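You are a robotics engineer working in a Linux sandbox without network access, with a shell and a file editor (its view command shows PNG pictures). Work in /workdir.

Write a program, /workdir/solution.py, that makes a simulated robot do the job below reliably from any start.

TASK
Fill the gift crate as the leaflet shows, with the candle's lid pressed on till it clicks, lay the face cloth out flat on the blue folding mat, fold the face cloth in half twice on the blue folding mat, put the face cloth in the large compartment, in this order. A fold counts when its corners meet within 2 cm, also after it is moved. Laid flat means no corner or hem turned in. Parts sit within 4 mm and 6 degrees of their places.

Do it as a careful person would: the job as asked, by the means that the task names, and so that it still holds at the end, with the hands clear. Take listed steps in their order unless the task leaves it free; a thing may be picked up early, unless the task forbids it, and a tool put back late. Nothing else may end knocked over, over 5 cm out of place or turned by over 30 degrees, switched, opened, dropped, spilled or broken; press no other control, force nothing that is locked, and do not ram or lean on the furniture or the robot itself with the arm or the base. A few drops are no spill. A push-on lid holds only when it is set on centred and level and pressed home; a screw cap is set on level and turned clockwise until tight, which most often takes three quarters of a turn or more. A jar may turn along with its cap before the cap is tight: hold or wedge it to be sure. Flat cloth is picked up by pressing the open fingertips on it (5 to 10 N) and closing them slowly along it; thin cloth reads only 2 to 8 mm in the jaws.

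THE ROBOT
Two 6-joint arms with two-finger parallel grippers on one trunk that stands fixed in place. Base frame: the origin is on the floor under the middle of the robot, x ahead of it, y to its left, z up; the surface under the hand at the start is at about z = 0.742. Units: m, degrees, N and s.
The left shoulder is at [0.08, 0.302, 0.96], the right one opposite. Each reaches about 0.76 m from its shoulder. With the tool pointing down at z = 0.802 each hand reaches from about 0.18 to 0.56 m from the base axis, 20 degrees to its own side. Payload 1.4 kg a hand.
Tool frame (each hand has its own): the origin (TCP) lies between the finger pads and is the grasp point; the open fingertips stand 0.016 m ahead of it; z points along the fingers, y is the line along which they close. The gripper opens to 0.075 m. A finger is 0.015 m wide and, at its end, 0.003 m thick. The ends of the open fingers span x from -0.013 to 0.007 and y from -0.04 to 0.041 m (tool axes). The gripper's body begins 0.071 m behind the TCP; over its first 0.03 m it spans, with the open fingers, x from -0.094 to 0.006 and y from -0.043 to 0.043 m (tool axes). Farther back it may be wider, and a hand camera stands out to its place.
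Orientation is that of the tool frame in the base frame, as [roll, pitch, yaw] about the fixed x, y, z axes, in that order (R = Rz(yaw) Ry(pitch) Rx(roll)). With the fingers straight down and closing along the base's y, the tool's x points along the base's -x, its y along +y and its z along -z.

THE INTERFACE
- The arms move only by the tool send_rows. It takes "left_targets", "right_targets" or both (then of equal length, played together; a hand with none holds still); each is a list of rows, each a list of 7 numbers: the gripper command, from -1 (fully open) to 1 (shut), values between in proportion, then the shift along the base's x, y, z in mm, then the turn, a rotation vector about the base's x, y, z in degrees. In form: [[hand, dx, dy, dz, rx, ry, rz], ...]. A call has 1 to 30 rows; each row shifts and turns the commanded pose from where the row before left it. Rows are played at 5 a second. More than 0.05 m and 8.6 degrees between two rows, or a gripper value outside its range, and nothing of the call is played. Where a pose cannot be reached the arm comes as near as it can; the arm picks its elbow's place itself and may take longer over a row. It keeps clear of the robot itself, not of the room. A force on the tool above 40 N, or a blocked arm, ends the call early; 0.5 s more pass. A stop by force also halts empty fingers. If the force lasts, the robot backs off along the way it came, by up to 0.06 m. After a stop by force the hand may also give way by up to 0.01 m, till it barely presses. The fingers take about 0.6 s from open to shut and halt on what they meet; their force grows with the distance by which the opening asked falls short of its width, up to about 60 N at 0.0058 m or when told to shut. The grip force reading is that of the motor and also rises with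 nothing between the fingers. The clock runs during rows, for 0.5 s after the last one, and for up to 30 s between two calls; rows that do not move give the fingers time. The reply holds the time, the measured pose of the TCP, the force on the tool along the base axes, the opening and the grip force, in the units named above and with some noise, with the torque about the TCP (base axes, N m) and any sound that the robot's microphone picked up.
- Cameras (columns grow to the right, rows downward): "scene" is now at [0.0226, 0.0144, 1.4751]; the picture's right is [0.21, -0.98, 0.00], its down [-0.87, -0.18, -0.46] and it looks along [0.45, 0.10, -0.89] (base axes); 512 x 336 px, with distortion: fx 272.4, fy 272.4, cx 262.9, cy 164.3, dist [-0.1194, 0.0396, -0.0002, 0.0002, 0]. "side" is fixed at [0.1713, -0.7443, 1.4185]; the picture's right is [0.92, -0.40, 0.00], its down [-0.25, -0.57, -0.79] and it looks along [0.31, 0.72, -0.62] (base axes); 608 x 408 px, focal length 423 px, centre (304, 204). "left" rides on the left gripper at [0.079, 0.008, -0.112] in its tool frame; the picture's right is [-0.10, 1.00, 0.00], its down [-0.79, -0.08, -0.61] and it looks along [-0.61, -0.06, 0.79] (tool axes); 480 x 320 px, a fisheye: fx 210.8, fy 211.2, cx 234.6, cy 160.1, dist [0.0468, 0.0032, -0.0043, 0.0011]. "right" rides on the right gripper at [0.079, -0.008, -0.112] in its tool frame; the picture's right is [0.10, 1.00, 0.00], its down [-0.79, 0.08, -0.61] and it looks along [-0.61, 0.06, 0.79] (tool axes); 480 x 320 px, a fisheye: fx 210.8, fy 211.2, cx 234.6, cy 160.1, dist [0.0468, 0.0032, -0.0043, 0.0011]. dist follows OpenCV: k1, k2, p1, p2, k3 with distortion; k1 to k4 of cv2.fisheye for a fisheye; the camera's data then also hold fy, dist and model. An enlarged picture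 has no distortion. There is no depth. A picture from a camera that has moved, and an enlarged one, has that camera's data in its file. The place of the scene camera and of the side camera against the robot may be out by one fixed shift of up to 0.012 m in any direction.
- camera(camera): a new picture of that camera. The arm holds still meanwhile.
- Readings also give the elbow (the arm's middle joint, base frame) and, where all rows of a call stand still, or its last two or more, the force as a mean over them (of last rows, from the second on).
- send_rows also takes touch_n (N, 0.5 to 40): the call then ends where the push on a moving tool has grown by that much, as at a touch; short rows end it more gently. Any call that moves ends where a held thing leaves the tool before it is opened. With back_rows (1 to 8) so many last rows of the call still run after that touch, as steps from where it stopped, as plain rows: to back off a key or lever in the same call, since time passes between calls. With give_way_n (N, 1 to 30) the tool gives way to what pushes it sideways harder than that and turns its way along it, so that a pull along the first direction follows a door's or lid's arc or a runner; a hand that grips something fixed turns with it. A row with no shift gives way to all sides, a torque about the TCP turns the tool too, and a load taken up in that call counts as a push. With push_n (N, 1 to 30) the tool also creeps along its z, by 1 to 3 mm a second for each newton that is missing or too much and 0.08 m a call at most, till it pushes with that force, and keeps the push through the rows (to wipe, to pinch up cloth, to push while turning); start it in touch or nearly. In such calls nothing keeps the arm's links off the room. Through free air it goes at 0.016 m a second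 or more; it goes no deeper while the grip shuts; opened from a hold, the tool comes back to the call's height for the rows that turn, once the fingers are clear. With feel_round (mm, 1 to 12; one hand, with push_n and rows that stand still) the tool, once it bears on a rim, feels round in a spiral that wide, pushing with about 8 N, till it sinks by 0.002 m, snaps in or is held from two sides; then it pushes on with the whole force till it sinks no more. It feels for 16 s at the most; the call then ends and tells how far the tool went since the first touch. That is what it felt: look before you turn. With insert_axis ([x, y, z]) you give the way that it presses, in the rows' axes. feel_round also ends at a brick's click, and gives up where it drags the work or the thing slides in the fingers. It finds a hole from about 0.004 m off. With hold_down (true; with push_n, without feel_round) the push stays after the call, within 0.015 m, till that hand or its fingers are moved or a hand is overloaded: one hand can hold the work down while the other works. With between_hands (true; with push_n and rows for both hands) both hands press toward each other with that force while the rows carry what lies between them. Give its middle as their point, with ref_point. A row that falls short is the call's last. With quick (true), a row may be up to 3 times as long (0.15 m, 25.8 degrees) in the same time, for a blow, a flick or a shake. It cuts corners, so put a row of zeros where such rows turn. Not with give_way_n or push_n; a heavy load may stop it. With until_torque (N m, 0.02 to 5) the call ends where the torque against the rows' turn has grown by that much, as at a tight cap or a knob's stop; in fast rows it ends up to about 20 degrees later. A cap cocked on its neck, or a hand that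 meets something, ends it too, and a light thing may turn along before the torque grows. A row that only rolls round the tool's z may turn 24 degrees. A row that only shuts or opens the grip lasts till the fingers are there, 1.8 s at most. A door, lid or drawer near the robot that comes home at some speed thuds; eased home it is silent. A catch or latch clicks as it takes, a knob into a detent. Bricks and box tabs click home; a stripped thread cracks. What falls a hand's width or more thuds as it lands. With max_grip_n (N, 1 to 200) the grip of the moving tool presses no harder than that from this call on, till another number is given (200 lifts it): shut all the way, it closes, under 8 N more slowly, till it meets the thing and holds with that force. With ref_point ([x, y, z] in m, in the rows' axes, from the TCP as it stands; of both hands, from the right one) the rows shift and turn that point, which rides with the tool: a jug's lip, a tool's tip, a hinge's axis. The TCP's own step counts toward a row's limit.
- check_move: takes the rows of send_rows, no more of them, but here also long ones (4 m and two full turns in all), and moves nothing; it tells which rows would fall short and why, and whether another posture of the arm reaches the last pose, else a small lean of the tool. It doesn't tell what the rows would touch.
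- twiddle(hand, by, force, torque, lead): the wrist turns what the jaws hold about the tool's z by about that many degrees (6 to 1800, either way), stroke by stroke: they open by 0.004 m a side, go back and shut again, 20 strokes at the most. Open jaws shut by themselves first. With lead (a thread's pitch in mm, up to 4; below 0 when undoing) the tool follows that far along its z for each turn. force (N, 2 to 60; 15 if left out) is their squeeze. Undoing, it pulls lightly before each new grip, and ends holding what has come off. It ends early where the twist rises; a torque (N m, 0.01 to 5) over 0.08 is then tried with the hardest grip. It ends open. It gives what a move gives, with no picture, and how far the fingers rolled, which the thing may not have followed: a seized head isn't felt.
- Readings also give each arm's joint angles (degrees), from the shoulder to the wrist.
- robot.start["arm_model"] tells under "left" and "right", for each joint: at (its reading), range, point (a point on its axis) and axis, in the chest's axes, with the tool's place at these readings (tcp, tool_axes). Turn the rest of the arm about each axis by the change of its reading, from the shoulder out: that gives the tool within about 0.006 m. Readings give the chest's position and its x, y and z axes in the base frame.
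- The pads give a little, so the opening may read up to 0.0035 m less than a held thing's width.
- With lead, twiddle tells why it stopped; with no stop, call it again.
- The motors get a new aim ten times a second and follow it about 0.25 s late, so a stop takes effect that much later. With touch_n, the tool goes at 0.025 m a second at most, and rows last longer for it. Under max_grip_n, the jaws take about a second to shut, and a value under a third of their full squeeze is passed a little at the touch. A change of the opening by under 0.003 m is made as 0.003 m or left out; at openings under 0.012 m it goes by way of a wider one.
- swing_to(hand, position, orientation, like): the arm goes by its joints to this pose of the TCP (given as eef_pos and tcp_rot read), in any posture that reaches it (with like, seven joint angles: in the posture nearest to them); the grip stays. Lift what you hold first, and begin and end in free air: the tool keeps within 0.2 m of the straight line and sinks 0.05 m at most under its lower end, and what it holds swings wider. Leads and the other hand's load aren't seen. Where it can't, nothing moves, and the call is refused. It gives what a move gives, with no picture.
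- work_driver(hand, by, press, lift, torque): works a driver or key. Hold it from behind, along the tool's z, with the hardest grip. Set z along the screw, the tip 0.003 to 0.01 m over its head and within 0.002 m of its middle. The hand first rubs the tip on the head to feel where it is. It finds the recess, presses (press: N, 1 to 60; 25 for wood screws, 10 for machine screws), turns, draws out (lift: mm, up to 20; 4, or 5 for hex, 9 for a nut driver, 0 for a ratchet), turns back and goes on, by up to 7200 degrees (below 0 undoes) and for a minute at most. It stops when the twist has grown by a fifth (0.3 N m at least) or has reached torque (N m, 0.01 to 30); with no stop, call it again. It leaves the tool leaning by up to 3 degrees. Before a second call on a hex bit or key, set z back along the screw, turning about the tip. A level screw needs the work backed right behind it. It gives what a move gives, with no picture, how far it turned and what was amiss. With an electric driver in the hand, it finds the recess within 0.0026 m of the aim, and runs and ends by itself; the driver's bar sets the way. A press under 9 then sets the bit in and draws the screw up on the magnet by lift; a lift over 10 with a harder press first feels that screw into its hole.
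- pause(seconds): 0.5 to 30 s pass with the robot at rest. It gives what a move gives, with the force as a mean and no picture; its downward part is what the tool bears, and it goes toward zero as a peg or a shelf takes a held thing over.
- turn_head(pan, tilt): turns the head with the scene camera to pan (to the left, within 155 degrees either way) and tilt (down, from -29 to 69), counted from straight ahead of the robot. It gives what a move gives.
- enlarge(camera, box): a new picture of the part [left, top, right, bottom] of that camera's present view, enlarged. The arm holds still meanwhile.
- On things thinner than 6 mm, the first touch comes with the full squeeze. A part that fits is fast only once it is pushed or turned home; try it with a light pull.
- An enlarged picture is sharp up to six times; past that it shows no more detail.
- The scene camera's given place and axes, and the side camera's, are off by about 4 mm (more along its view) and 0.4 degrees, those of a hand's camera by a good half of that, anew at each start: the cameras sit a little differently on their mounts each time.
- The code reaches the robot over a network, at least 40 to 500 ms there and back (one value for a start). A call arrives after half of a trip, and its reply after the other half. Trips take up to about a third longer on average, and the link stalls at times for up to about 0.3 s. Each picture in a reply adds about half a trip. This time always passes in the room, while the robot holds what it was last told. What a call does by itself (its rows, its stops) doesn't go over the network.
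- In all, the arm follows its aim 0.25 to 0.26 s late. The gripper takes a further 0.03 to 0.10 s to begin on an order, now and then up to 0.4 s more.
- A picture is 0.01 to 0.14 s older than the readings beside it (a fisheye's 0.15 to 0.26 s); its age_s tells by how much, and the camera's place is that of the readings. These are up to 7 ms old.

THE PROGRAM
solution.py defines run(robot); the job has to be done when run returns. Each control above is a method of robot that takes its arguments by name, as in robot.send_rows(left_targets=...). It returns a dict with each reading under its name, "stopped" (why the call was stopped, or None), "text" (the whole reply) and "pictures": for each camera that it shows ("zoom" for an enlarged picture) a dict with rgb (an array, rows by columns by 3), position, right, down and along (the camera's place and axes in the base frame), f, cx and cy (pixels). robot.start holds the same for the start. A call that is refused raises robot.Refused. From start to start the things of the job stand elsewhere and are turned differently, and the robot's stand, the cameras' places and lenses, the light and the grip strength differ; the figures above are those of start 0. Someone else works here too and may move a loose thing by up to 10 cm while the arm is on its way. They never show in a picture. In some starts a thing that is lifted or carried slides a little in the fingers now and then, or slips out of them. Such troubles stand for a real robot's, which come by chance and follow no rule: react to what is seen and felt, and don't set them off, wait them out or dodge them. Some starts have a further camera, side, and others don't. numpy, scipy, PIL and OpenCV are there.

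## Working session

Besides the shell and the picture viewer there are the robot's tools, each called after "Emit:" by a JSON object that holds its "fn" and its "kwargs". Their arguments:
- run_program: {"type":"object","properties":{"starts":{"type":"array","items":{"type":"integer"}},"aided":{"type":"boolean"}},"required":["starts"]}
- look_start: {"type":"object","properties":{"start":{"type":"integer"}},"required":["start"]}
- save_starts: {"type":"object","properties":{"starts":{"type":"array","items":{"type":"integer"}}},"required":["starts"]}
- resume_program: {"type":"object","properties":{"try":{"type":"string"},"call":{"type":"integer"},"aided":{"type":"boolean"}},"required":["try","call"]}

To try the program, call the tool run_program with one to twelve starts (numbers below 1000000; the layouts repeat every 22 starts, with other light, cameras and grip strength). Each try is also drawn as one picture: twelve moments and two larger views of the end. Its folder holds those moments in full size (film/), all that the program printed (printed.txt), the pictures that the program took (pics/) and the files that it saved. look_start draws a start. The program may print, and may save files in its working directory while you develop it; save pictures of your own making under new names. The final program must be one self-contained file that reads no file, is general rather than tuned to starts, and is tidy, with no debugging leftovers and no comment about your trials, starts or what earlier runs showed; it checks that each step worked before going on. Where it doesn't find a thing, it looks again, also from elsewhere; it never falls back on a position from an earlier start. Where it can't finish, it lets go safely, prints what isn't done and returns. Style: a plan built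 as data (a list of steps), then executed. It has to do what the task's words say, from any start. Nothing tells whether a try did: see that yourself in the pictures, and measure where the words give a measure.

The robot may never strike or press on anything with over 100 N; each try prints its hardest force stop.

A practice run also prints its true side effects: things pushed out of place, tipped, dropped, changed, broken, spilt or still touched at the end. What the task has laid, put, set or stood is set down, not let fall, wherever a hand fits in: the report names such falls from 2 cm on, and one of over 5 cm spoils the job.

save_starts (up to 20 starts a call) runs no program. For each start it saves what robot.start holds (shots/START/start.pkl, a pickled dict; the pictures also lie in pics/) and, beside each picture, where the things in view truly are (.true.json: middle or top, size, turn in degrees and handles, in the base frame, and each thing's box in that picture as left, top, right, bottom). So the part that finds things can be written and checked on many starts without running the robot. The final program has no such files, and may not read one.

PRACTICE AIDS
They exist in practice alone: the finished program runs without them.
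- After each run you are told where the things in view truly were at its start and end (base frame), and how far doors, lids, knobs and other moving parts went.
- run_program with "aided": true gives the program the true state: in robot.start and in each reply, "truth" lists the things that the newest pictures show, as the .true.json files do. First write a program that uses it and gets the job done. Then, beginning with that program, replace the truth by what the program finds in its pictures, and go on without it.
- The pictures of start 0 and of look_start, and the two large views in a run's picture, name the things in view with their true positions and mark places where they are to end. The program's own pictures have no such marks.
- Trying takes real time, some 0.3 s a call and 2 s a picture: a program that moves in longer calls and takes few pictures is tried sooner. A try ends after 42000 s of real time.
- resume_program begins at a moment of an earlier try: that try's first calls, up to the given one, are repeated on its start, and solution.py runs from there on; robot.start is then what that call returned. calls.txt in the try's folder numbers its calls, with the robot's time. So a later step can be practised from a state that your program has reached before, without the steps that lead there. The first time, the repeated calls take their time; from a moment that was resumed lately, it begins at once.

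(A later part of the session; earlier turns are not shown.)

```bash
cd /workdir; ls; ls src dev runs; wc -l src/*.py dev/*.py
```

```text
dev
pics
runs
shots
solution.py
src
start0
view
dev:
__pycache__
base.py
cal.pkl
cal0.py
cal1.py
cl.py
col.py
data.py
exp1.py
exp2.py
kp.py
lag.py
last.sh
lay.py
meas.py
mkstate.py
mont.py
rig.py
show.py
x.py

runs:
003_start3
004_start3
004_start7
004_start9
005_start14
005_start15
005_start3
006_start12
006_start15
006_start18
006_start2
006_start20
006_start4
006_start6
006_start7
007_start2
008_start2
009_start2
010_start2
011_start2

src:
a_geom.py
b_view.py
c_parts.py
d_rig.py
  203 src/a_geom.py
  214 src/b_view.py
  275 src/c_parts.py
  177 src/d_rig.py
   53 dev/base.py
   67 dev/cal0.py
   40 dev/cal1.py
   94 dev/cl.py
   18 dev/col.py
   42 dev/data.py
  103 dev/exp1.py
   99 dev/exp2.py
   22 dev/kp.py
   12 dev/lag.py
   15 dev/lay.py
   33 dev/meas.py
   14 dev/mkstate.py
   10 dev/mont.py
   71 dev/rig.py
   21 dev/show.py
    5 dev/x.py
 1588 total
```

```bash
cd /workdir; cat src/a_geom.py src/b_view.py
```

```text
"""Packs the bath gift crate as its leaflet shows, then spreads, folds and stows the face cloth.

The grid of the folding mat is the common frame: the head camera and both arms are calibrated
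against it, and all poses below are in that frame (close to the base frame), in metres.
"""
from dataclasses import dataclass, field

import cv2
import numpy as np
from scipy import ndimage
from scipy.spatial import cKDTree

cv2.setNumThreads(1)

HANDS = ("left", "right")
SIDE = {"left": 1.0, "right": -1.0}
EX, EY, UP = np.eye(3)


class Failed(Exception):
    """A step did not work."""


# ---------------------------------------------------------------- poses

def rotation(vector):
    return cv2.Rodrigues(np.asarray(vector, float))[0]


def rotvec(matrix):
    return cv2.Rodrigues(np.ascontiguousarray(matrix))[0].ravel()


def about(axis, degrees):
    return rotation(np.radians(degrees) * np.asarray(axis, float))


def norm(vector):
    return np.sqrt(np.einsum("...i,...i", vector, vector))


def dot(a, b):
    return (a * b).sum(-1)


def unit(vector):
    vector = np.asarray(vector, float)
    return vector / (norm(vector)[..., None] + 1e-12)


def wrap(angle, period=360.0):
    return (angle + period / 2) % period - period / 2


def bearing(vector):
    return np.degrees(np.arctan2(vector[1], vector[0]))


def direction(degrees):
    return np.array([np.cos(np.radians(degrees)), np.sin(np.radians(degrees)), 0.0])


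def at_height(point, z):
    return np.array([point[0], point[1], z])


def orthonormal(matrix):
    u, _, vt = np.linalg.svd(matrix)
    return u @ vt


def attitude(heading, tilt=0.0, roll=0.0):
    """Tool axes with the fingers down, then tilted toward the heading and rolled about themselves."""
    return about(UP, heading) @ about(EY, -tilt) @ np.diag([-1.0, 1.0, -1.0]) @ about(UP, roll)


class Pose:
    """A rigid placement, or an array of them. pose @ pose chains two, pose(points) places points."""

    def __init__(self, p=(0, 0, 0), R=None):
        self.p = np.array(p, float)
        self.R = np.eye(3) if R is None else R

    def __matmul__(self, other):
        return Pose((self.R @ other.p[..., None])[..., 0] + self.p, self.R @ other.R)

    def __call__(self, points):
        return np.asarray(points, float) @ self.R.swapaxes(-1, -2) + (self.p[:, None] if self.p.ndim > 1 else self.p)

    def __getitem__(self, index):
        return Pose(self.p[index], self.R[index])

    def inv(self):
        return Pose(-self.R.T @ self.p, self.R.T)

    def local(self, points):
        return (np.asarray(points, float) - self.p) @ self.R

    def shifted(self, offset):
        return Pose(self.p + offset, self.R)

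    def raised(self, height):
        return self.shifted(UP * height)

    def at_height(self, z):
        return Pose(at_height(self.p, z), self.R)

    def nudged(self, twist):
        """Moved by a shift and a rotation vector, both in its own axes."""
        return Pose(self(twist[:3]), self.R @ rotation(twist[3:6]))

    def twist_to(self, other):
        return np.r_[self.local(other.p), rotvec(self.R.T @ other.R)]

    def toward(self, other, share):
        return self.nudged(share * self.twist_to(other))

    def angle_to(self, other):
        return np.degrees(norm(rotvec(self.R.T @ other.R)))

    @property
    def yaw(self):
        return bearing(self.R[:, 0])

    @property
    def lean(self):
        return np.degrees(np.arccos(np.clip(self.R[2, 2], -1, 1)))


def level(point, yaw=0.0):
    return Pose(point, about(UP, yaw))


def stack(poses):
    return Pose([pose.p for pose in poses], np.array([pose.R for pose in poses]))


# ---------------------------------------------------------------- arm kinematics

class Chain:
    """Closed-form kinematics of one arm (yaw, three pitches, wrist yaw, roll), from its arm model.

    Joint values are in radians, counted from the posture in which the model was given.
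    """

    def __init__(self, model, chest):
        used = [i for i, axis in enumerate(model["axis"]) if norm(axis) > 0.5]
        self.axes = unit(np.array(model["axis"])[used])
        self.points = np.array(model["point"])[used] + chest
        self.tool = Pose(np.array(model["tcp"]) + chest, orthonormal(np.array(model["tool_axes"]).T))
        self.limits = np.radians(np.array(model["range"])[used] - np.array(model["at"])[used, None])
        self.base = self.points[0]
        self.side = unit(at_height(self.axes[1], 0))
        self.axes[1:4] = self.side
        self.axes[5] = self.tool.R[:, 2] * np.sign(self.axes[5] @ self.tool.R[:, 2])
        self.out = np.cross(self.side, UP)
        roll_axis = self.tool.R[:, 2]
        wrist = self.points[5] + roll_axis * ((self.points[4] - self.points[5]) @ roll_axis)
        wrist -= self.side * ((wrist - self.base) @ self.side)
        self.points[4:] = wrist
        self.wrist = self.tool.local(wrist)
        flat = (self.points[1:5] - self.base) @ (UP + 1j * self.out)
        self.shoulder, self.links = flat[0], np.diff(flat)

    def frames(self, q):
        """The tool's pose, and a point and the direction of each joint's axis."""
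        R, t = np.eye(3), np.zeros(3)
        points, axes = np.empty((6, 3)), np.empty((6, 3))
        for i in range(6):
            points[i], axes[i] = R @ self.points[i] + t, R @ self.axes[i]
            R = R @ rotation(self.axes[i] * q[i])
            t = points[i] - R @ self.points[i]
        return Pose(t, R) @ self.tool, points, axes

    def forward(self, q):
        return self.frames(q)[0]

    def inverse(self, pose):
        """Joint values for the poses, and the least margin in degrees to a limit or a straight elbow."""
        wrist = pose.R @ self.wrist + pose.p - self.base
        out = unit(wrist * (1, 1, 0))
        side, plane, first_plane = np.cross(UP, out), UP + 1j * out, UP + 1j * self.out
        x, y, z = np.moveaxis(pose.R, -1, 0)
        x0, y0, z0 = self.tool.R.T
        pitch = np.angle(dot(z, plane) / (z0 @ first_plane))
        span = dot(wrist, plane) - self.shoulder - self.links[2] * np.exp(1j * pitch)
        upper, fore = np.abs(self.links[:2])
        cosine = (abs(span) ** 2 - upper ** 2 - fore ** 2) / (2 * upper * fore)
        bend = np.arccos(np.clip(cosine, -1, 1))
        lift = np.angle(span) - np.angle(upper + fore * np.exp(1j * bend))
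        shoulder = lift - np.angle(self.links[0])
        elbow = lift + bend - np.angle(self.links[1]) - shoulder
        hinge0 = self.axes[4]
        hinge = (np.conj((hinge0 @ first_plane) * np.exp(1j * pitch))[..., None] * plane).real
        q = np.stack([np.arctan2(out @ self.side, out @ self.out) * self.axes[0, 2],
                      shoulder, elbow, pitch - shoulder - elbow,
                      (np.arcsin(np.clip(dot(z, side), -1, 1)) - np.arcsin(z0 @ self.side))
                      * np.sign(np.cross(hinge0, z0) @ self.side),
                      np.angle((hinge0 @ (x0 + 1j * y0)) / dot(hinge, x + 1j * y)) * np.sign(self.axes[5] @ z0)], -1)
        return q, np.minimum(self.margin(q), np.degrees(bend / 2 - 10 * np.maximum(cosine - 1, 0)) - 4)

    def margin(self, q):
        return np.degrees(np.minimum(q - self.limits[:, 0], self.limits[:, 1] - q).min(-1))


# ---------------------------------------------------------------- pictures

TABLE_Z = 0.740
MAT_Z = 0.742
MAT_HALF = np.array([0.165, 0.170])
GRID_PITCH = 0.05
TABLE_GREEN = np.array([0.83, 1.0, 0.87])

# hue and its tolerance in degrees, least and greatest saturation, least brightness
COLOURS = {
    "mat": (214, 14, 0.30, 0.80, 0.15),
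    "table": (130, 45, 0.06, 0.33, 0.22),
    "cloth": (341, 14, 0.17, 0.75, 0.18),
    "wood": (33, 12, 0.20, 0.75, 0.20),
    "cork": (27, 11, 0.36, 0.80, 0.12),
    "white": (0, 181, -1.0, 0.20, 0.30),
    "blue": (214, 14, 0.52, 1.00, 0.25),
    "green": (121, 20, 0.32, 0.90, 0.18),
    "orange": (22, 10, 0.58, 1.00, 0.25),
    "purple": (268, 20, 0.27, 0.90, 0.15),
    "gold": (52, 16, 0.40, 1.00, 0.15),
}


def square(size):
    return np.ones((size, size), np.uint8)


def grow(mask, size):
    return cv2.dilate(mask.astype(np.uint8), square(size)) > 0


def shrink(mask, size):
    return cv2.erode(mask.astype(np.uint8), square(size)) > 0


def largest_blob(mask):
    count, labels, stats, _ = cv2.connectedComponentsWithStats(mask.astype(np.uint8))
    return labels == 1 + np.argmax(stats[1:, 4]) if count > 1 else mask > 0


def pixels_of(mask):
    return np.argwhere(mask)[:, ::-1].astype(float)


def thin_out(rows, count):
    return rows[np.random.default_rng(0).permutation(len(rows))[:count]]


class View:
    """A picture with its lens and the pose of its camera (x right, y down, z ahead)."""

    def __init__(self, picture, gains=1.0):
        self.rgb = picture["rgb"].astype(np.float32) / 255
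        self.size = np.array(self.rgb.shape[1::-1])
        self.focal = np.array([picture["f"], picture.get("fy", picture["f"])])
        self.centre = np.array([picture["cx"], picture["cy"]]) - 0.5
        self.lens, self.dist = picture.get("model"), picture.get("dist")
        self.reported = Pose(picture["position"],
                             orthonormal(np.c_[picture["right"], picture["down"], picture["along"]]))
        self.pose = self.reported
        self.tint(gains)

    def tint(self, gains):
        self.rgb = self.rgb * np.float32(gains)
        self.smooth = cv2.GaussianBlur(self.rgb, (0, 0), 0.9)
        self.hsv = cv2.cvtColor(self.smooth, cv2.COLOR_RGB2HSV)
        self.gradients = [cv2.Sobel(self.smooth, -1, dx, 1 - dx, scale=1 / 8) for dx in (1, 0)]
        self.grain = max(0.008, 3 * np.median(norm(self.gradients[0][::4, ::4])))
        dark = (self.hsv[..., 2] < 0.27) & (self.hsv[..., 1] * self.hsv[..., 2] < 0.05)
        self.fingers = grow(shrink(dark, 5), 11)

    def _stretch(self, r):
        k, s = self.dist, r * r
        if self.lens == "fisheye":
            return 1 + s * (k[0] + s * (k[1] + s * (k[2] + s * k[3])))
        return 1 + s * (k[0] + s * k[1]) if self.lens == "radial" else np.ones_like(r)

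    def image_of(self, local):
        """Pixels of points given in the camera's axes."""
        across = norm(local[..., :2])[..., None] + 1e-12
        ahead = local[..., 2:]
        r = np.arctan2(across, ahead) if self.lens == "fisheye" else across / np.maximum(ahead, 1e-3)
        return local[..., :2] / across * r * self._stretch(r) * self.focal + self.centre

    def project(self, points):
        return self.image_of(self.pose.local(points))

    def local_rays(self, pixels):
        flat = (np.asarray(pixels, float) - self.centre) / self.focal
        seen = r = norm(flat)[..., None] + 1e-12
        for _ in range(8 if self.lens else 0):
            r = seen / self._stretch(r)
        angle = r if self.lens == "fisheye" else np.arctan(r)
        return np.concatenate([flat / seen * np.sin(angle), np.cos(angle)], -1)

    def on_plane(self, pixels, z):
        return meet_plane(self.pose, self.local_rays(pixels), z)

    def contains(self, pixels, border=0):
        return ((pixels >= border) & (pixels <= self.size - 1 - border)).all(-1)

    def lookup(self, image, pixels):
        """The nearest pixel's value, and zero outside the picture."""
        at = np.clip(np.rint(pixels), 0, self.size - 1).astype(int)
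        return image[at[..., 1], at[..., 0]] * self.contains(pixels)

    def white_balance(self, table_points):
        """Gains that turn the commonest colour at these points into the table's green."""
        pixels = self.project(table_points)
        at = np.rint(pixels[self.contains(pixels)]).astype(int)
        colours = self.smooth[at[:, 1], at[:, 0]]
        logs = np.log(TABLE_GREEN / colours[colours.min(1) > 0.2])
        logs -= logs.mean(1, keepdims=True)
        alike = max(cKDTree(logs).query_ball_point(logs, 0.03), key=len)
        return np.exp(np.median(logs[alike], 0))

    def mask(self, colour):
        hue, tolerance, least, most, darkest = COLOURS[colour]
        h, s, v = cv2.split(self.hsv)
        return (np.abs(wrap(h - hue)) < tolerance) & (s > least) & (s <= most) & (v > darkest)


def meet_plane(camera, local_rays, z):
    rays = local_rays @ camera.R.T
    return camera.p + rays * ((z - camera.p[2]) / np.minimum(rays[..., 2:], -0.03))


def solve(residuals, scale, start=None, spread=1.0, rounds=8, usual=0.0):
    """Least squares that discounts residuals beyond `spread`; a parameter `scale` off `usual` costs one unit."""
    scale = np.asarray(scale, float)
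    eye = np.eye(len(scale))
    x = np.zeros(len(scale)) if start is None else (start - usual) / scale
    for _ in range(rounds):
        now = residuals(usual + x * scale)
        slope = np.stack([residuals(usual + (x + 1e-5 * e) * scale) - now for e in eye], 1) / 1e-5
        weighted = slope.T / (1 + (now / spread) ** 2) * (np.abs(slope).max(1) < 1e4)
        step = np.linalg.solve(weighted @ slope + eye, -weighted @ now - x)
        x = x + step
        if np.abs(step).max() < 2e-3:
            break
    return usual + x * scale


# ---------------------------------------------------------------- the mat

def mat_features(view):
    """Pixels on the mat's grid lines, just inside its border, and on the table just outside it."""
    region = largest_blob(grow(shrink(grow(view.mask("mat"), 9), 17), 9))
    outside = shrink(view.mask("table"), 5) & grow(region, 25)
    down, right = np.gradient(cv2.GaussianBlur(view.rgb[..., 0], (0, 0), 1.3))
    mixed, across = np.gradient(right)
    along = np.gradient(down, axis=0)
    curve = (across + along) / 2 - np.hypot((across - along) / 2, mixed)
    ridge = (curve < -0.009) & shrink(region, 5)
    angle = 0.5 * np.arctan2(2 * mixed[ridge], (across - along)[ridge]) + np.pi / 2
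    normal = np.c_[np.cos(angle), np.sin(angle)]
    step = -normal * ((np.c_[right[ridge], down[ridge]] * normal).sum(1) / curve[ridge])[:, None]
    lines = (pixels_of(ridge) + step)[np.abs(step).max(1) < 0.55]
    return lines, pixels_of(region & ~shrink(region, 17)), pixels_of(outside)


def locate_camera(view, mat, shift=0.01, turn=5.0):
    """The camera's pose from its picture of the mat, or None; view.pose is off by about shift and turn."""
    lines, inside, outside = (view.local_rays(thin_out(pixels, count))
                              for pixels, count in zip(mat_features(view), (900, 150, 150)))
    if len(lines) < 250:
        return None
    guess, scale = mat.inv() @ view.pose, np.repeat([shift, np.radians(turn)], 3)

    def landing(twist, rays):
        camera = guess.nudged(twist)
        points = meet_plane(camera, rays, 0.0)
        return points[:, :2], view.focal[0] / norm(points - camera.p)

    def off_grid(twist, rays):
        points, pixels_per_metre = landing(twist, rays)
        off = points - np.clip(np.rint(points / GRID_PITCH), -3, 3) * GRID_PITCH
        return np.where(np.abs(off[:, 0]) < np.abs(off[:, 1]), off[:, 0], off[:, 1]) * pixels_per_metre

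    def off_border(twist):
        points, pixels_per_metre = landing(twist, np.r_[inside, outside])
        beyond = (np.abs(points) - MAT_HALF).max(1) * pixels_per_metre
        return np.r_[np.maximum(beyond[:len(inside)], 0), np.minimum(beyond[len(inside):], 0)]

    def off_both(twist):
        return np.r_[off_grid(twist, lines[:250]), off_border(twist)]

    best, least = None, np.inf
    for freedom in (0.1, 0.01, 0.5):
        twist = solve(off_border, scale * freedom, spread=6.0)
        twist = solve(off_both, scale * 0.2, twist, spread=3.0)
        twist = solve(lambda x: off_grid(x, lines), scale * 3, twist, spread=0.4)
        misfit = np.minimum(np.abs(off_both(twist)), 2).mean()
        if np.median(np.abs(off_grid(twist, lines))) < 0.25 and misfit < least - 0.01:
            best, least = twist, misfit
        if least < 0.25:
            break
    return None if best is None or np.abs(best / scale).max() > 3.5 else mat @ guess.nudged(best)


def rough_mat(view):
    """Where the mat lies by the outline of its blue, or None."""
    pixels = pixels_of(view.mask("mat"))
    points = view.on_plane(pixels, MAT_Z)
    near = np.zeros(view.rgb.shape[:2], bool)
    near[tuple(pixels[(points[:, 0] < 0.85) & (np.abs(points[:, 1]) < 0.7)].T[::-1].astype(int))] = True
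    region = largest_blob(grow(shrink(grow(near, 5), 17), 13))
    if region.sum() < 1500:
        return None
    centre, size, yaw = cv2.minAreaRect(view.on_plane(pixels_of(region), MAT_Z)[:, :2].astype(np.float32))
    return level(at_height(centre, MAT_Z), wrap(yaw, 90)) if 0.29 < min(size) and max(size) < 0.38 else None
```

```bash
cd /workdir; cat src/c_parts.py src/d_rig.py
```

```text
# ---------------------------------------------------------------- the parts

@dataclass
class Solid:
    """A box or an upright cylinder in its part's frame."""
    centre: np.ndarray
    half: np.ndarray
    round: bool

    def distance(self, points):
        off = np.abs(points - self.centre)
        off = np.stack([norm(off[..., :2]), off[..., 2]], -1) - self.half[1:] if self.round else off - self.half
        return norm(np.maximum(off, 0)) + np.minimum(off.max(-1), 0)

    def blocks(self, points, ends):
        """Whether the lines from the points to their ends pass through it."""
        start, step, half = points - self.centre, ends - points + 1e-12, self.half - 0.0004
        enter, leave = np.sort([(-half - start) / step, (half - start) / step], 0)
        if self.round:
            speed = norm(step[:, :2])
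            nearest = -dot(start[:, :2], step[:, :2]) / speed ** 2
            miss = norm(start[:, :2] + nearest[:, None] * step[:, :2])
            within = np.sqrt(np.maximum(half[0] ** 2 - miss ** 2, 0)) / speed
            enter[:, 0], leave[:, 0] = nearest - within, nearest + within
        return np.maximum(enter.max(1), 0) < np.minimum(leave.min(1), 1)

    def rim(self, end, spacing, ease=0.0):
        """Points round its top (end = 1) or bottom (end = -1), each with the edge's direction."""
        if self.round:
            angle = np.linspace(0, 2 * np.pi, int(2 * np.pi * self.half[0] / spacing) + 4, endpoint=False)
            out = np.c_[np.cos(angle), np.sin(angle), 0 * angle]
            return np.c_[self.centre + (out + end * UP) * (self.half - ease), np.cross(UP, out)]
        return np.concatenate([self.line((sign * out + end * UP) * self.half, along, spacing)
                               for out, along in ((EX, EY), (EY, EX)) for sign in (-1, 1)])

    def line(self, middle, along, spacing):
        count = int(2 * (self.half @ along) / spacing) + 3
        shares = (np.arange(count)[:, None] + 0.5) * 2 / count - 1
        return np.c_[self.centre + middle + shares * along * self.half, np.tile(along, (count, 1))]

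    def sides(self, eye, spacing):
        """Points on its upright edges, or on the outline of its round wall as the eye sees it."""
        if self.round:
            toward = at_height(eye - self.centre, 0)
            angle = np.degrees(np.arccos(min(self.half[0] / norm(toward), 1)))
            middles = [direction(bearing(toward) + sign * angle) for sign in (-1, 1)]
        else:
            middles = [a * EX + b * EY for a in (-1, 1) for b in (-1, 1)]
        return np.concatenate([self.line(middle * self.half, UP, spacing) for middle in middles])


def box(x, y, z, is_round=False):
    """A solid from its spans in millimetres; a single number is a half width."""
    low, high = np.transpose([span if np.ndim(span) else (-span, span) for span in (x, y, z)]) / 1000
    return Solid((low + high) / 2, np.abs(high - low) / 2, is_round)


def cylinder(radius, z, x=0.0):
    return box((x - radius, x + radius), radius, z, True)


@dataclass(eq=False)
class Part:
    """A rigid thing. Its frame stands at the middle of its foot.

    `drawn` are the solids whose edges show in pictures, `rims` those of which only the top edge shows.
    """
    name: str
    colour: str
    solids: list
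    drawn: list = None
    rims: list = ()
    holes: list = ()
    pose: Pose = None
    seated: bool = False

    def __post_init__(self):
        self.drawn = self.drawn or self.solids
        self.round = self.solids[0].round
        self.half = np.max([solid.centre + solid.half for solid in self.solids], 0) * (1, 1, 0.5)
        self.height = 2 * self.half[2]
        self.middle = UP * self.half[2]
        self.hull = np.concatenate([solid.rim(end, 0.008) for solid in self.drawn for end in (-1, 1)])[:, :3]

    def distance(self, points):
        local = self.pose.local(points)
        return np.max([np.min([solid.distance(local) for solid in self.solids], 0)]
                      + [-hole.distance(local) for hole in self.holes], 0)

    def blocks(self, pose, points, ends):
        points, ends = pose.local(points), pose.local(ends)
        return np.any([solid.blocks(points, ends) for solid in self.solids], 0)

    def edges(self, pose, eye, others=()):
        """Points on the edges that the eye sees, and their directions."""
        spacing = norm(self.half) / 30
        ease = 0.0003 * self.round
        outline = np.concatenate([solid.rim(end, spacing, ease) for solid in self.drawn for end in (-1, 1)]
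                                 + [solid.sides(pose.local(eye), spacing) for solid in self.drawn])
        if self.round:
            points = pose(outline[:, :3])
            outline = outline[~self.blocks(pose, points, 2 * points - eye)]
        edges = np.concatenate([outline] + [solid.rim(1, spacing) for solid in self.rims])
        points = pose(edges[:, :3])
        hidden = self.blocks(pose, points, eye)
        for other in others:
            hidden |= other.blocks(other.pose, points, eye)
        return points[~hidden], edges[~hidden, 3:] @ pose.R.T


HOLDER_FLOOR = 0.005

# for each item: its hole's place along the insert, and the hole's radius, in millimetres
HOLES = {"shower gel": (-74.2, 14.8), "lotion": (-38.6, 14.8), "lip balm": (-8.0, 9.8),
         "bath salts": (25.6, 17.8), "candle": (69.2, 19.8)}


def make_parts():
    bottle = [cylinder(14, (0, 60)), cylinder(9.3, (68, 82))]
    shoulder = [cylinder(13.9, (50, 64)), cylinder(11.5, (60, 69))]
    candle = [cylinder(19, (0, 36))]
    walls = [solid for s in (-1, 1) for solid in (
        box((s * 131, s * 137), 102, (0, 46)), box(137, (s * 96, s * 102), (0, 46)),
        box((58.5, 73.5), (s * 91, s * 97), (0, 46)))]
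    return {part.name: part for part in (
        Part("crate", "wood", walls + [box(137, 102, (0, 5))], [box(137, 102, (0, 46))], [box(131, 96, (5, 46))]),
        Part("divider", "white", [box(95, 3, (0, 52))]),
        Part("insert", "cork", [box(94.5, 26, (0, 26))],
             rims=[cylinder(radius, (6, 26), x) for x, radius in HOLES.values()],
             holes=[cylinder(radius, (6, 60), x) for x, radius in HOLES.values()]),
        Part("shower gel", "blue", bottle + shoulder, bottle),
        Part("lotion", "green", bottle + shoulder, bottle),
        Part("lip balm", "orange", [cylinder(9, (0, 68))]),
        Part("bath salts", "purple", [cylinder(17, (0, 62))]),
        Part("candle", "gold", candle + [cylinder(17.6, (30, 44))], candle, [cylinder(16.4, (40, 44))]),
        Part("lid", "gold", [cylinder(19.6, (0, 12.7))]))}


# ---------------------------------------------------------------- finding parts in pictures

@dataclass
class Sighting:
    """A fitted pose, its covariance, and the share of the part's visible edges that bear it out."""
    pose: Pose
    doubt: np.ndarray
    quality: float


def doubt(across, height, lean, yaw):
    """Covariance of a shift in millimetres and a turn in degrees about a part's middle, in the room's axes."""
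    return np.diag(np.r_[np.array([across, across, height]) / 1000, np.radians([lean, lean, yaw])] ** 2 + 1e-12)


def displaced(part, pose, twist):
    middle, turn = pose(part.middle), rotation(twist[3:])
    return Pose(turn @ (pose.p - middle) + middle + twist[:3], turn @ pose.R)


def edge_profiles(view, part, pose, others, spread):
    """Searches across each visible edge of the part.

    Gives how a twist moves the edges, in pixels, and for every offset searched the way to the nearest edge seen.
    """
    points, along = part.edges(pose, view.pose.p, others)
    pixels = view.project(points)
    keep = view.contains(pixels, 4) & ~view.lookup(view.fingers, pixels)
    points, along, pixels = points[keep], along[keep], pixels[keep]
    if len(points) < 20:
        return None, None
    tangent = unit(view.project(points + 1e-4 * along) - pixels)
    normal = tangent[:, ::-1] * (1, -1)
    per_shift = np.stack([dot(view.project(points + 1e-5 * e) - pixels, normal) / 1e-5 for e in np.eye(3)], 1)
    slope = np.c_[per_shift, np.cross(points - pose(part.middle), per_shift)]
    reach = int(min(3 * norm(slope @ spread).max(), 90)) + 5
    offsets = np.arange(-reach - 1, reach + 2)
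    grid = (pixels[:, None] + offsets[:, None] * normal[:, None]).astype(np.float32)
    right, down = (cv2.remap(image, grid[..., 0], grid[..., 1], cv2.INTER_LINEAR) for image in view.gradients)
    strength, sideways = (norm(right * d[:, :1, None] + down * d[:, 1:, None]) for d in (normal, tangent))
    before, here, after = strength[:, :-2], strength[:, 1:-1], strength[:, 2:]
    peak = ((here > before) & (here >= after) & (here > view.grain) & (here > 2 * sideways[:, 1:-1])
            & (here > 0.45 * ndimage.maximum_filter1d(here, 9)))
    places = offsets[1:-1] + (after - before) / (2 * np.maximum(2 * here - before - after, 1e-9))
    below = np.maximum.accumulate(np.where(peak, places, -1e3), 1) - offsets[1:-1]
    above = np.minimum.accumulate(np.where(peak, places, 1e3)[:, ::-1], 1)[:, ::-1] - offsets[1:-1]
    return slope, np.where(np.abs(below) < np.abs(above), below, above)


def best_twist(slope, gaps, spread):
    """Random search, coarse to fine, for the twist that brings most edges onto edges in the picture."""
    random = np.random.default_rng(0)
    rows = thin_out(np.arange(len(gaps)), 140)
    moves, reach, misses = (slope @ spread)[rows], gaps.shape[1] // 2, np.abs(gaps)
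    best = np.zeros((1, 6))
    for size in (1.2, 0.5, 0.25, 0.12, 0.06):
        tries = np.r_[best, best[random.integers(len(best), size=900)] + size * random.normal(size=(900, 6))]
        at = np.clip(np.rint(tries @ moves.T).astype(int) + reach, 0, 2 * reach)
        tolerance = max(1.5, size * reach / 7)
        cost = np.minimum(misses[rows, at] / tolerance, 1).mean(1) + 0.004 * dot(tries, tries)
        best = tries[np.argsort(cost)[:15]]
    return spread @ best[0]


def track(view, part, guess, uncertainty, others=()):
    """Fits the part's edges to the picture, starting from a guess with that covariance."""
    spread, twist = np.linalg.cholesky(uncertainty), np.zeros(6)
    others = [other for other in others if other is not part and other.pose is not None]
    for share, tolerance in ((1, 0), (0.3, 0), (0, 3.0), (0, 2.0), (0, 1.5), (0, 1.5)):
        slope, gaps = edge_profiles(view, part, displaced(part, guess, twist), others, spread * share)
        if slope is None:
            return Sighting(guess, uncertainty, 0.0)
        if share:
            twist = twist + best_twist(slope, gaps, spread * share)
            continue
        gap = gaps[:, gaps.shape[1] // 2]
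        blur = np.maximum(1, 0.00025 * norm(slope[:, :3]))
        weighted = slope.T * np.maximum(1 - (gap / (1.5 * tolerance * blur)) ** 2, 0) ** 2 / (1.5 * blur) ** 2
        prior = np.linalg.inv(uncertainty)
        covariance = np.linalg.inv(weighted @ slope + prior)
        twist = twist + covariance @ (weighted @ gap - prior @ twist)
    return Sighting(displaced(part, guess, twist), covariance, (np.abs(gap) < 1.3 * blur).sum() / (len(gap) + 10))


def silhouette(view, points):
    mask = np.zeros(view.rgb.shape[:2], np.uint8)
    return cv2.fillConvexPoly(mask, cv2.convexHull(np.rint(view.project(points)).astype(np.int32)), 1) > 0


def resting_poses(part, fallen):
    """The ways in which the part may rest on the table, with its middle over the origin."""
    if fallen:
        turns = [about(UP, yaw) @ about(EY, 90) for yaw in range(0, 360, 15)]
        return [Pose(UP * (TABLE_Z + part.half[0]) - turn @ part.middle, turn) for turn in turns]
    yaws = {"crate": range(-30, 31, 5), "divider": range(-90, 90, 6), "insert": range(-180, 180, 9)}
    return [level(UP * (TABLE_Z + HOLDER_FLOOR * (part.name == "divider")), yaw) for yaw in yaws.get(part.name, [0])]


def rough_poses(view, part, others, fallen):
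    """Poses at which the part's outline fits a patch of its colour, best first."""
    mask = view.mask(part.colour) & ~view.mask("table")
    for other in others:
        if other is not part and other.pose is not None and not other.round:
            mask &= ~silhouette(view, other.pose(other.hull))
    count, labels, stats, centres = cv2.connectedComponentsWithStats(grow(mask, 5).astype(np.uint8))
    found = []
    for blob in 1 + np.argsort(-stats[1:, 4])[:12]:
        for rest in resting_poses(part, fallen):
            middle = rest(part.middle)
            spot = view.on_plane(centres[blob], middle[2])
            outline = view.project(rest(part.hull) + spot - middle) - centres[blob]
            outline = cv2.convexHull(np.rint(outline).astype(np.int32))
            area, size = cv2.contourArea(outline), np.abs(outline).max() + 6
            if norm(spot[:2]) > 1.05 or area < 12 or stats[blob, 4] < 0.15 * area:
                break
            inside = cv2.fillConvexPoly(np.zeros((2 * size + 1,) * 2, np.uint8), outline + size, 1) > 0
            ring = grow(inside, 11) & ~inside
            kernel = (inside / inside.sum() - ring / ring.sum()).astype(np.float32)
            left, top, width, height = stats[blob, :4]
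            window = np.pad(mask, size)[top:top + height + 2 * size, left:left + width + 2 * size]
            _, score, _, at = cv2.minMaxLoc(cv2.matchTemplate(window.astype(np.float32), kernel, cv2.TM_CCORR))
            if score > 0.2:
                found.append((score, rest.shifted(view.on_plane(np.add(at, (left, top)), middle[2]) - middle)))
    poses = []
    for _, pose in sorted(found, key=lambda item: -item[0]):
        if all(norm(pose.p - other.p) > 0.02 or pose.angle_to(other) > 20 for other in poses):
            poses.append(pose)
    return poses[:4]


def spot(view, part, others, fallen=False):
    """The best sighting of the part anywhere in the picture, or None."""
    uncertainty = doubt(6, 1, 0, 0 if part.round and not fallen else 5)
    sightings = [track(view, part, pose, uncertainty, others) for pose in rough_poses(view, part, others, fallen)]
    return max(sightings, key=lambda sighting: sighting.quality, default=None)


# ---------------------------------------------------------------- the robot

FULL_OPENING = 0.075


def read_pose(reply, hand):
    roll, pitch, yaw = reply[hand + "_tcp_rot"]
    return Pose(reply[hand + "_eef_pos"], about(UP, yaw) @ about(EY, pitch) @ about(EX, roll))


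class Arm:
    """One arm: its readings, its standing command, and the map from readings to true poses.

    The map has zero errors of the joints, sag of the pitch joints under the hand's weight,
    a shift of the arm's base, and the seat of the hand camera.
    """

    PRIOR = np.r_[np.radians([0.7, 0.7, 0.7, 4, 1.5, 4]), 0.01, 0.01, 0.06,
                  [0.015] * 3, [0.004] * 3, np.radians([0.3] * 3)]
    USUAL = np.r_[np.zeros(8), 0.09, np.zeros(9)]

    def __init__(self, hand, start):
        self.hand = hand
        self.chain = Chain(start["arm_model"][hand], np.array(start["chest position"]))
        self.update(start)
        self.command = self.reading
        self.width = FULL_OPENING
        self.lens = View(start["pictures"][hand])
        self.nominal_mount = self.reading.inv() @ self.lens.reported
        self.errors = self.USUAL.copy()
        self.sightings = []

    def update(self, reply):
        self.reading = read_pose(reply, self.hand)
        self.opening = reply[self.hand + "_opening"]
        self.force = np.array(reply.get(self.hand + "_mean force", reply[self.hand + "_wrist_force"]))

    def _bend(self, q, errors):
        pose, points, axes = self.chain.frames(q)
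        levers = np.cross(axes[1:4], pose((-0.04, 0, -0.13)) - points[1:4]) @ -UP
        return errors[:6] + np.r_[0, errors[6:9] * (levers - (0.35, 0.25, 0.07)), 0, 0]

    def _true(self, q, errors):
        return self.chain.forward(q + self._bend(q, errors)).shifted(errors[9:12])

    def true_pose(self, reading):
        return self._true(self.chain.inverse(reading)[0], self.errors)

    def joints_for(self, pose):
        """Motor angles that bring the tool truly to the pose, and the margin left in degrees."""
        q, margin = self.chain.inverse(pose.shifted(-self.errors[9:12]))
        q = q - self._bend(q - self.errors[:6], self.errors)
        limits = self.chain.limits
        return q, min(margin, np.degrees(min((q - limits[:, 0]).min(), (limits[:, 1] - q).min())))

    @property
    def pose(self):
        return self.true_pose(self.reading)

    @property
    def aim(self):
        return self.true_pose(self.command)

    @property
    def mount(self):
        return self.nominal_mount.nudged(self.errors[12:])

    def learn(self, reading, camera):
        """Refits the map with one more true camera pose."""
        self.sightings.append((self.chain.inverse(reading)[0], camera))
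        noise = np.repeat([0.0006, np.radians(0.15)], 3)

        def misfit(errors):
            back = self.nominal_mount.nudged(errors[12:]).inv()
            return np.concatenate([self._true(q, errors).twist_to(seen @ back) / noise for q, seen in self.sightings])

        self.errors = solve(misfit, self.PRIOR, self.errors, spread=6.0, rounds=3, usual=self.USUAL)


class Rig:
    """Moves the arms to true poses and takes pictures with known camera poses."""

    def __init__(self, robot):
        self.robot = robot
        self.arms = {hand: Arm(hand, robot.start) for hand in HANDS}
        self.head = View(robot.start["pictures"]["scene"])
        self.head_seat = Pose()
        self.reply = robot.start
        self.gains = dict.fromkeys(("scene",) + HANDS, 1.0)

    def call(self, control, **arguments):
        reply = getattr(self.robot, control)(**arguments)
        if "left_eef_pos" in reply:
            self.reply = reply
            for arm in self.arms.values():
                arm.update(reply)
        return reply

    def turn_head(self, pan, tilt):
        self.call("turn_head", pan=float(pan), tilt=float(tilt))
        self.head = self.look("scene")
        return self.head

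    def balance(self, camera, view, table_points):
        gains = view.white_balance(table_points)
        view.tint(gains)
        self.gains[camera] = self.gains[camera] * gains

    def place_camera(self, camera, view):
        if camera == "scene":
            view.pose = view.reported @ self.head_seat
        else:
            arm = self.arms[camera]
            view.reading = view.reported @ arm.nominal_mount.inv()
            view.pose = arm.true_pose(view.reading) @ arm.mount
        return view

    def look(self, camera, at=None, margin=0.0):
        """A picture of the camera's whole view, or an enlarged one of the points `at` with a margin."""
        if at is None:
            return self.place_camera(camera, View(self.call("camera", camera=camera)["pictures"][camera], self.gains[camera]))
        if camera == "scene":
            lens = self.place_camera(camera, self.head)
        else:
            lens = self.arms[camera].lens
            lens.pose = self.arms[camera].pose @ self.arms[camera].mount
        at = np.atleast_2d(at)
        pixels, pad = lens.project(at), (margin * lens.focal[0] / norm(at - lens.pose.p))[:, None]
        low = np.clip((pixels - pad).min(0), 0, lens.size - 30)
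        high = np.clip((pixels + pad).max(0), low + 30, lens.size)
        reply = self.call("enlarge", camera=camera, box=[int(x) for x in (*low, *high)])
        return self.place_camera(camera, View(reply["pictures"]["zoom"], self.gains[camera]))

    def play(self, commands, rest=0, widths=None, **options):
        """Sends each hand through a list of motor poses, its jaws going evenly to `widths`, then rests some rows."""
        rows = {}
        for hand, poses in commands.items():
            arm = self.arms[hand]
            ramp = np.linspace(arm.width, (widths or {}).get(hand, arm.width), len(poses) + 1)[1:]
            arm.width = (widths or {}).get(hand, arm.width)
            grips = np.clip(1 - 2 * np.r_[ramp, [arm.width] * rest] / FULL_OPENING, -1, 1)
            steps = [np.r_[(b.p - a.p) * 1000, np.degrees(rotvec(b.R @ a.R.T))]
                     for a, b in zip([arm.command] + poses, poses)] + [np.zeros(6)] * rest
            rows[hand] = np.c_[grips, steps].tolist()
        count = max(len(r) for r in rows.values())
        for first in range(0, count, 30):
            reply = self.call("send_rows", **{hand + "_targets": r[first:first + 30] for hand, r in rows.items()},
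                              **options)
            if reply["stopped"] or "out of reach" in reply["text"]:
                for hand in commands:
                    self.arms[hand].command = self.arms[hand].reading
                return reply["stopped"] or "out of reach"
        for hand, poses in commands.items():
            if poses:
                self.arms[hand].command = poses[-1]
        return None

    def move(self, paths, speed=0.22, rest=0, rows=1, **options):
        """Moves the hands together through their lists of true poses; returns why it stopped early, if it did."""
        paths = {hand: [self.arms[hand].aim] + (path if isinstance(path, list) else [path])
                 for hand, path in paths.items()}
        commands = {hand: [] for hand in paths}
        for leg in range(1, max(len(path) for path in paths.values())):
            ends = {hand: (path[min(leg - 1, len(path) - 1)], path[min(leg, len(path) - 1)])
                    for hand, path in paths.items()}
            count = int(np.ceil(max(max(norm(b.p - a.p) / (0.2 * speed), a.angle_to(b) / 7.8, rows)
                                    for a, b in ends.values())))
            for hand, (a, b) in ends.items():
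                arm = self.arms[hand]
                commands[hand] += [arm.chain.forward(arm.joints_for(a.toward(b, i / count))[0])
                                   for i in range(1, count + 1)]
        return self.play(commands, rest, **options)

    def grip(self, widths, rows=1, **options):
        return self.play({hand: [] for hand in widths}, rows, widths, **options)
```

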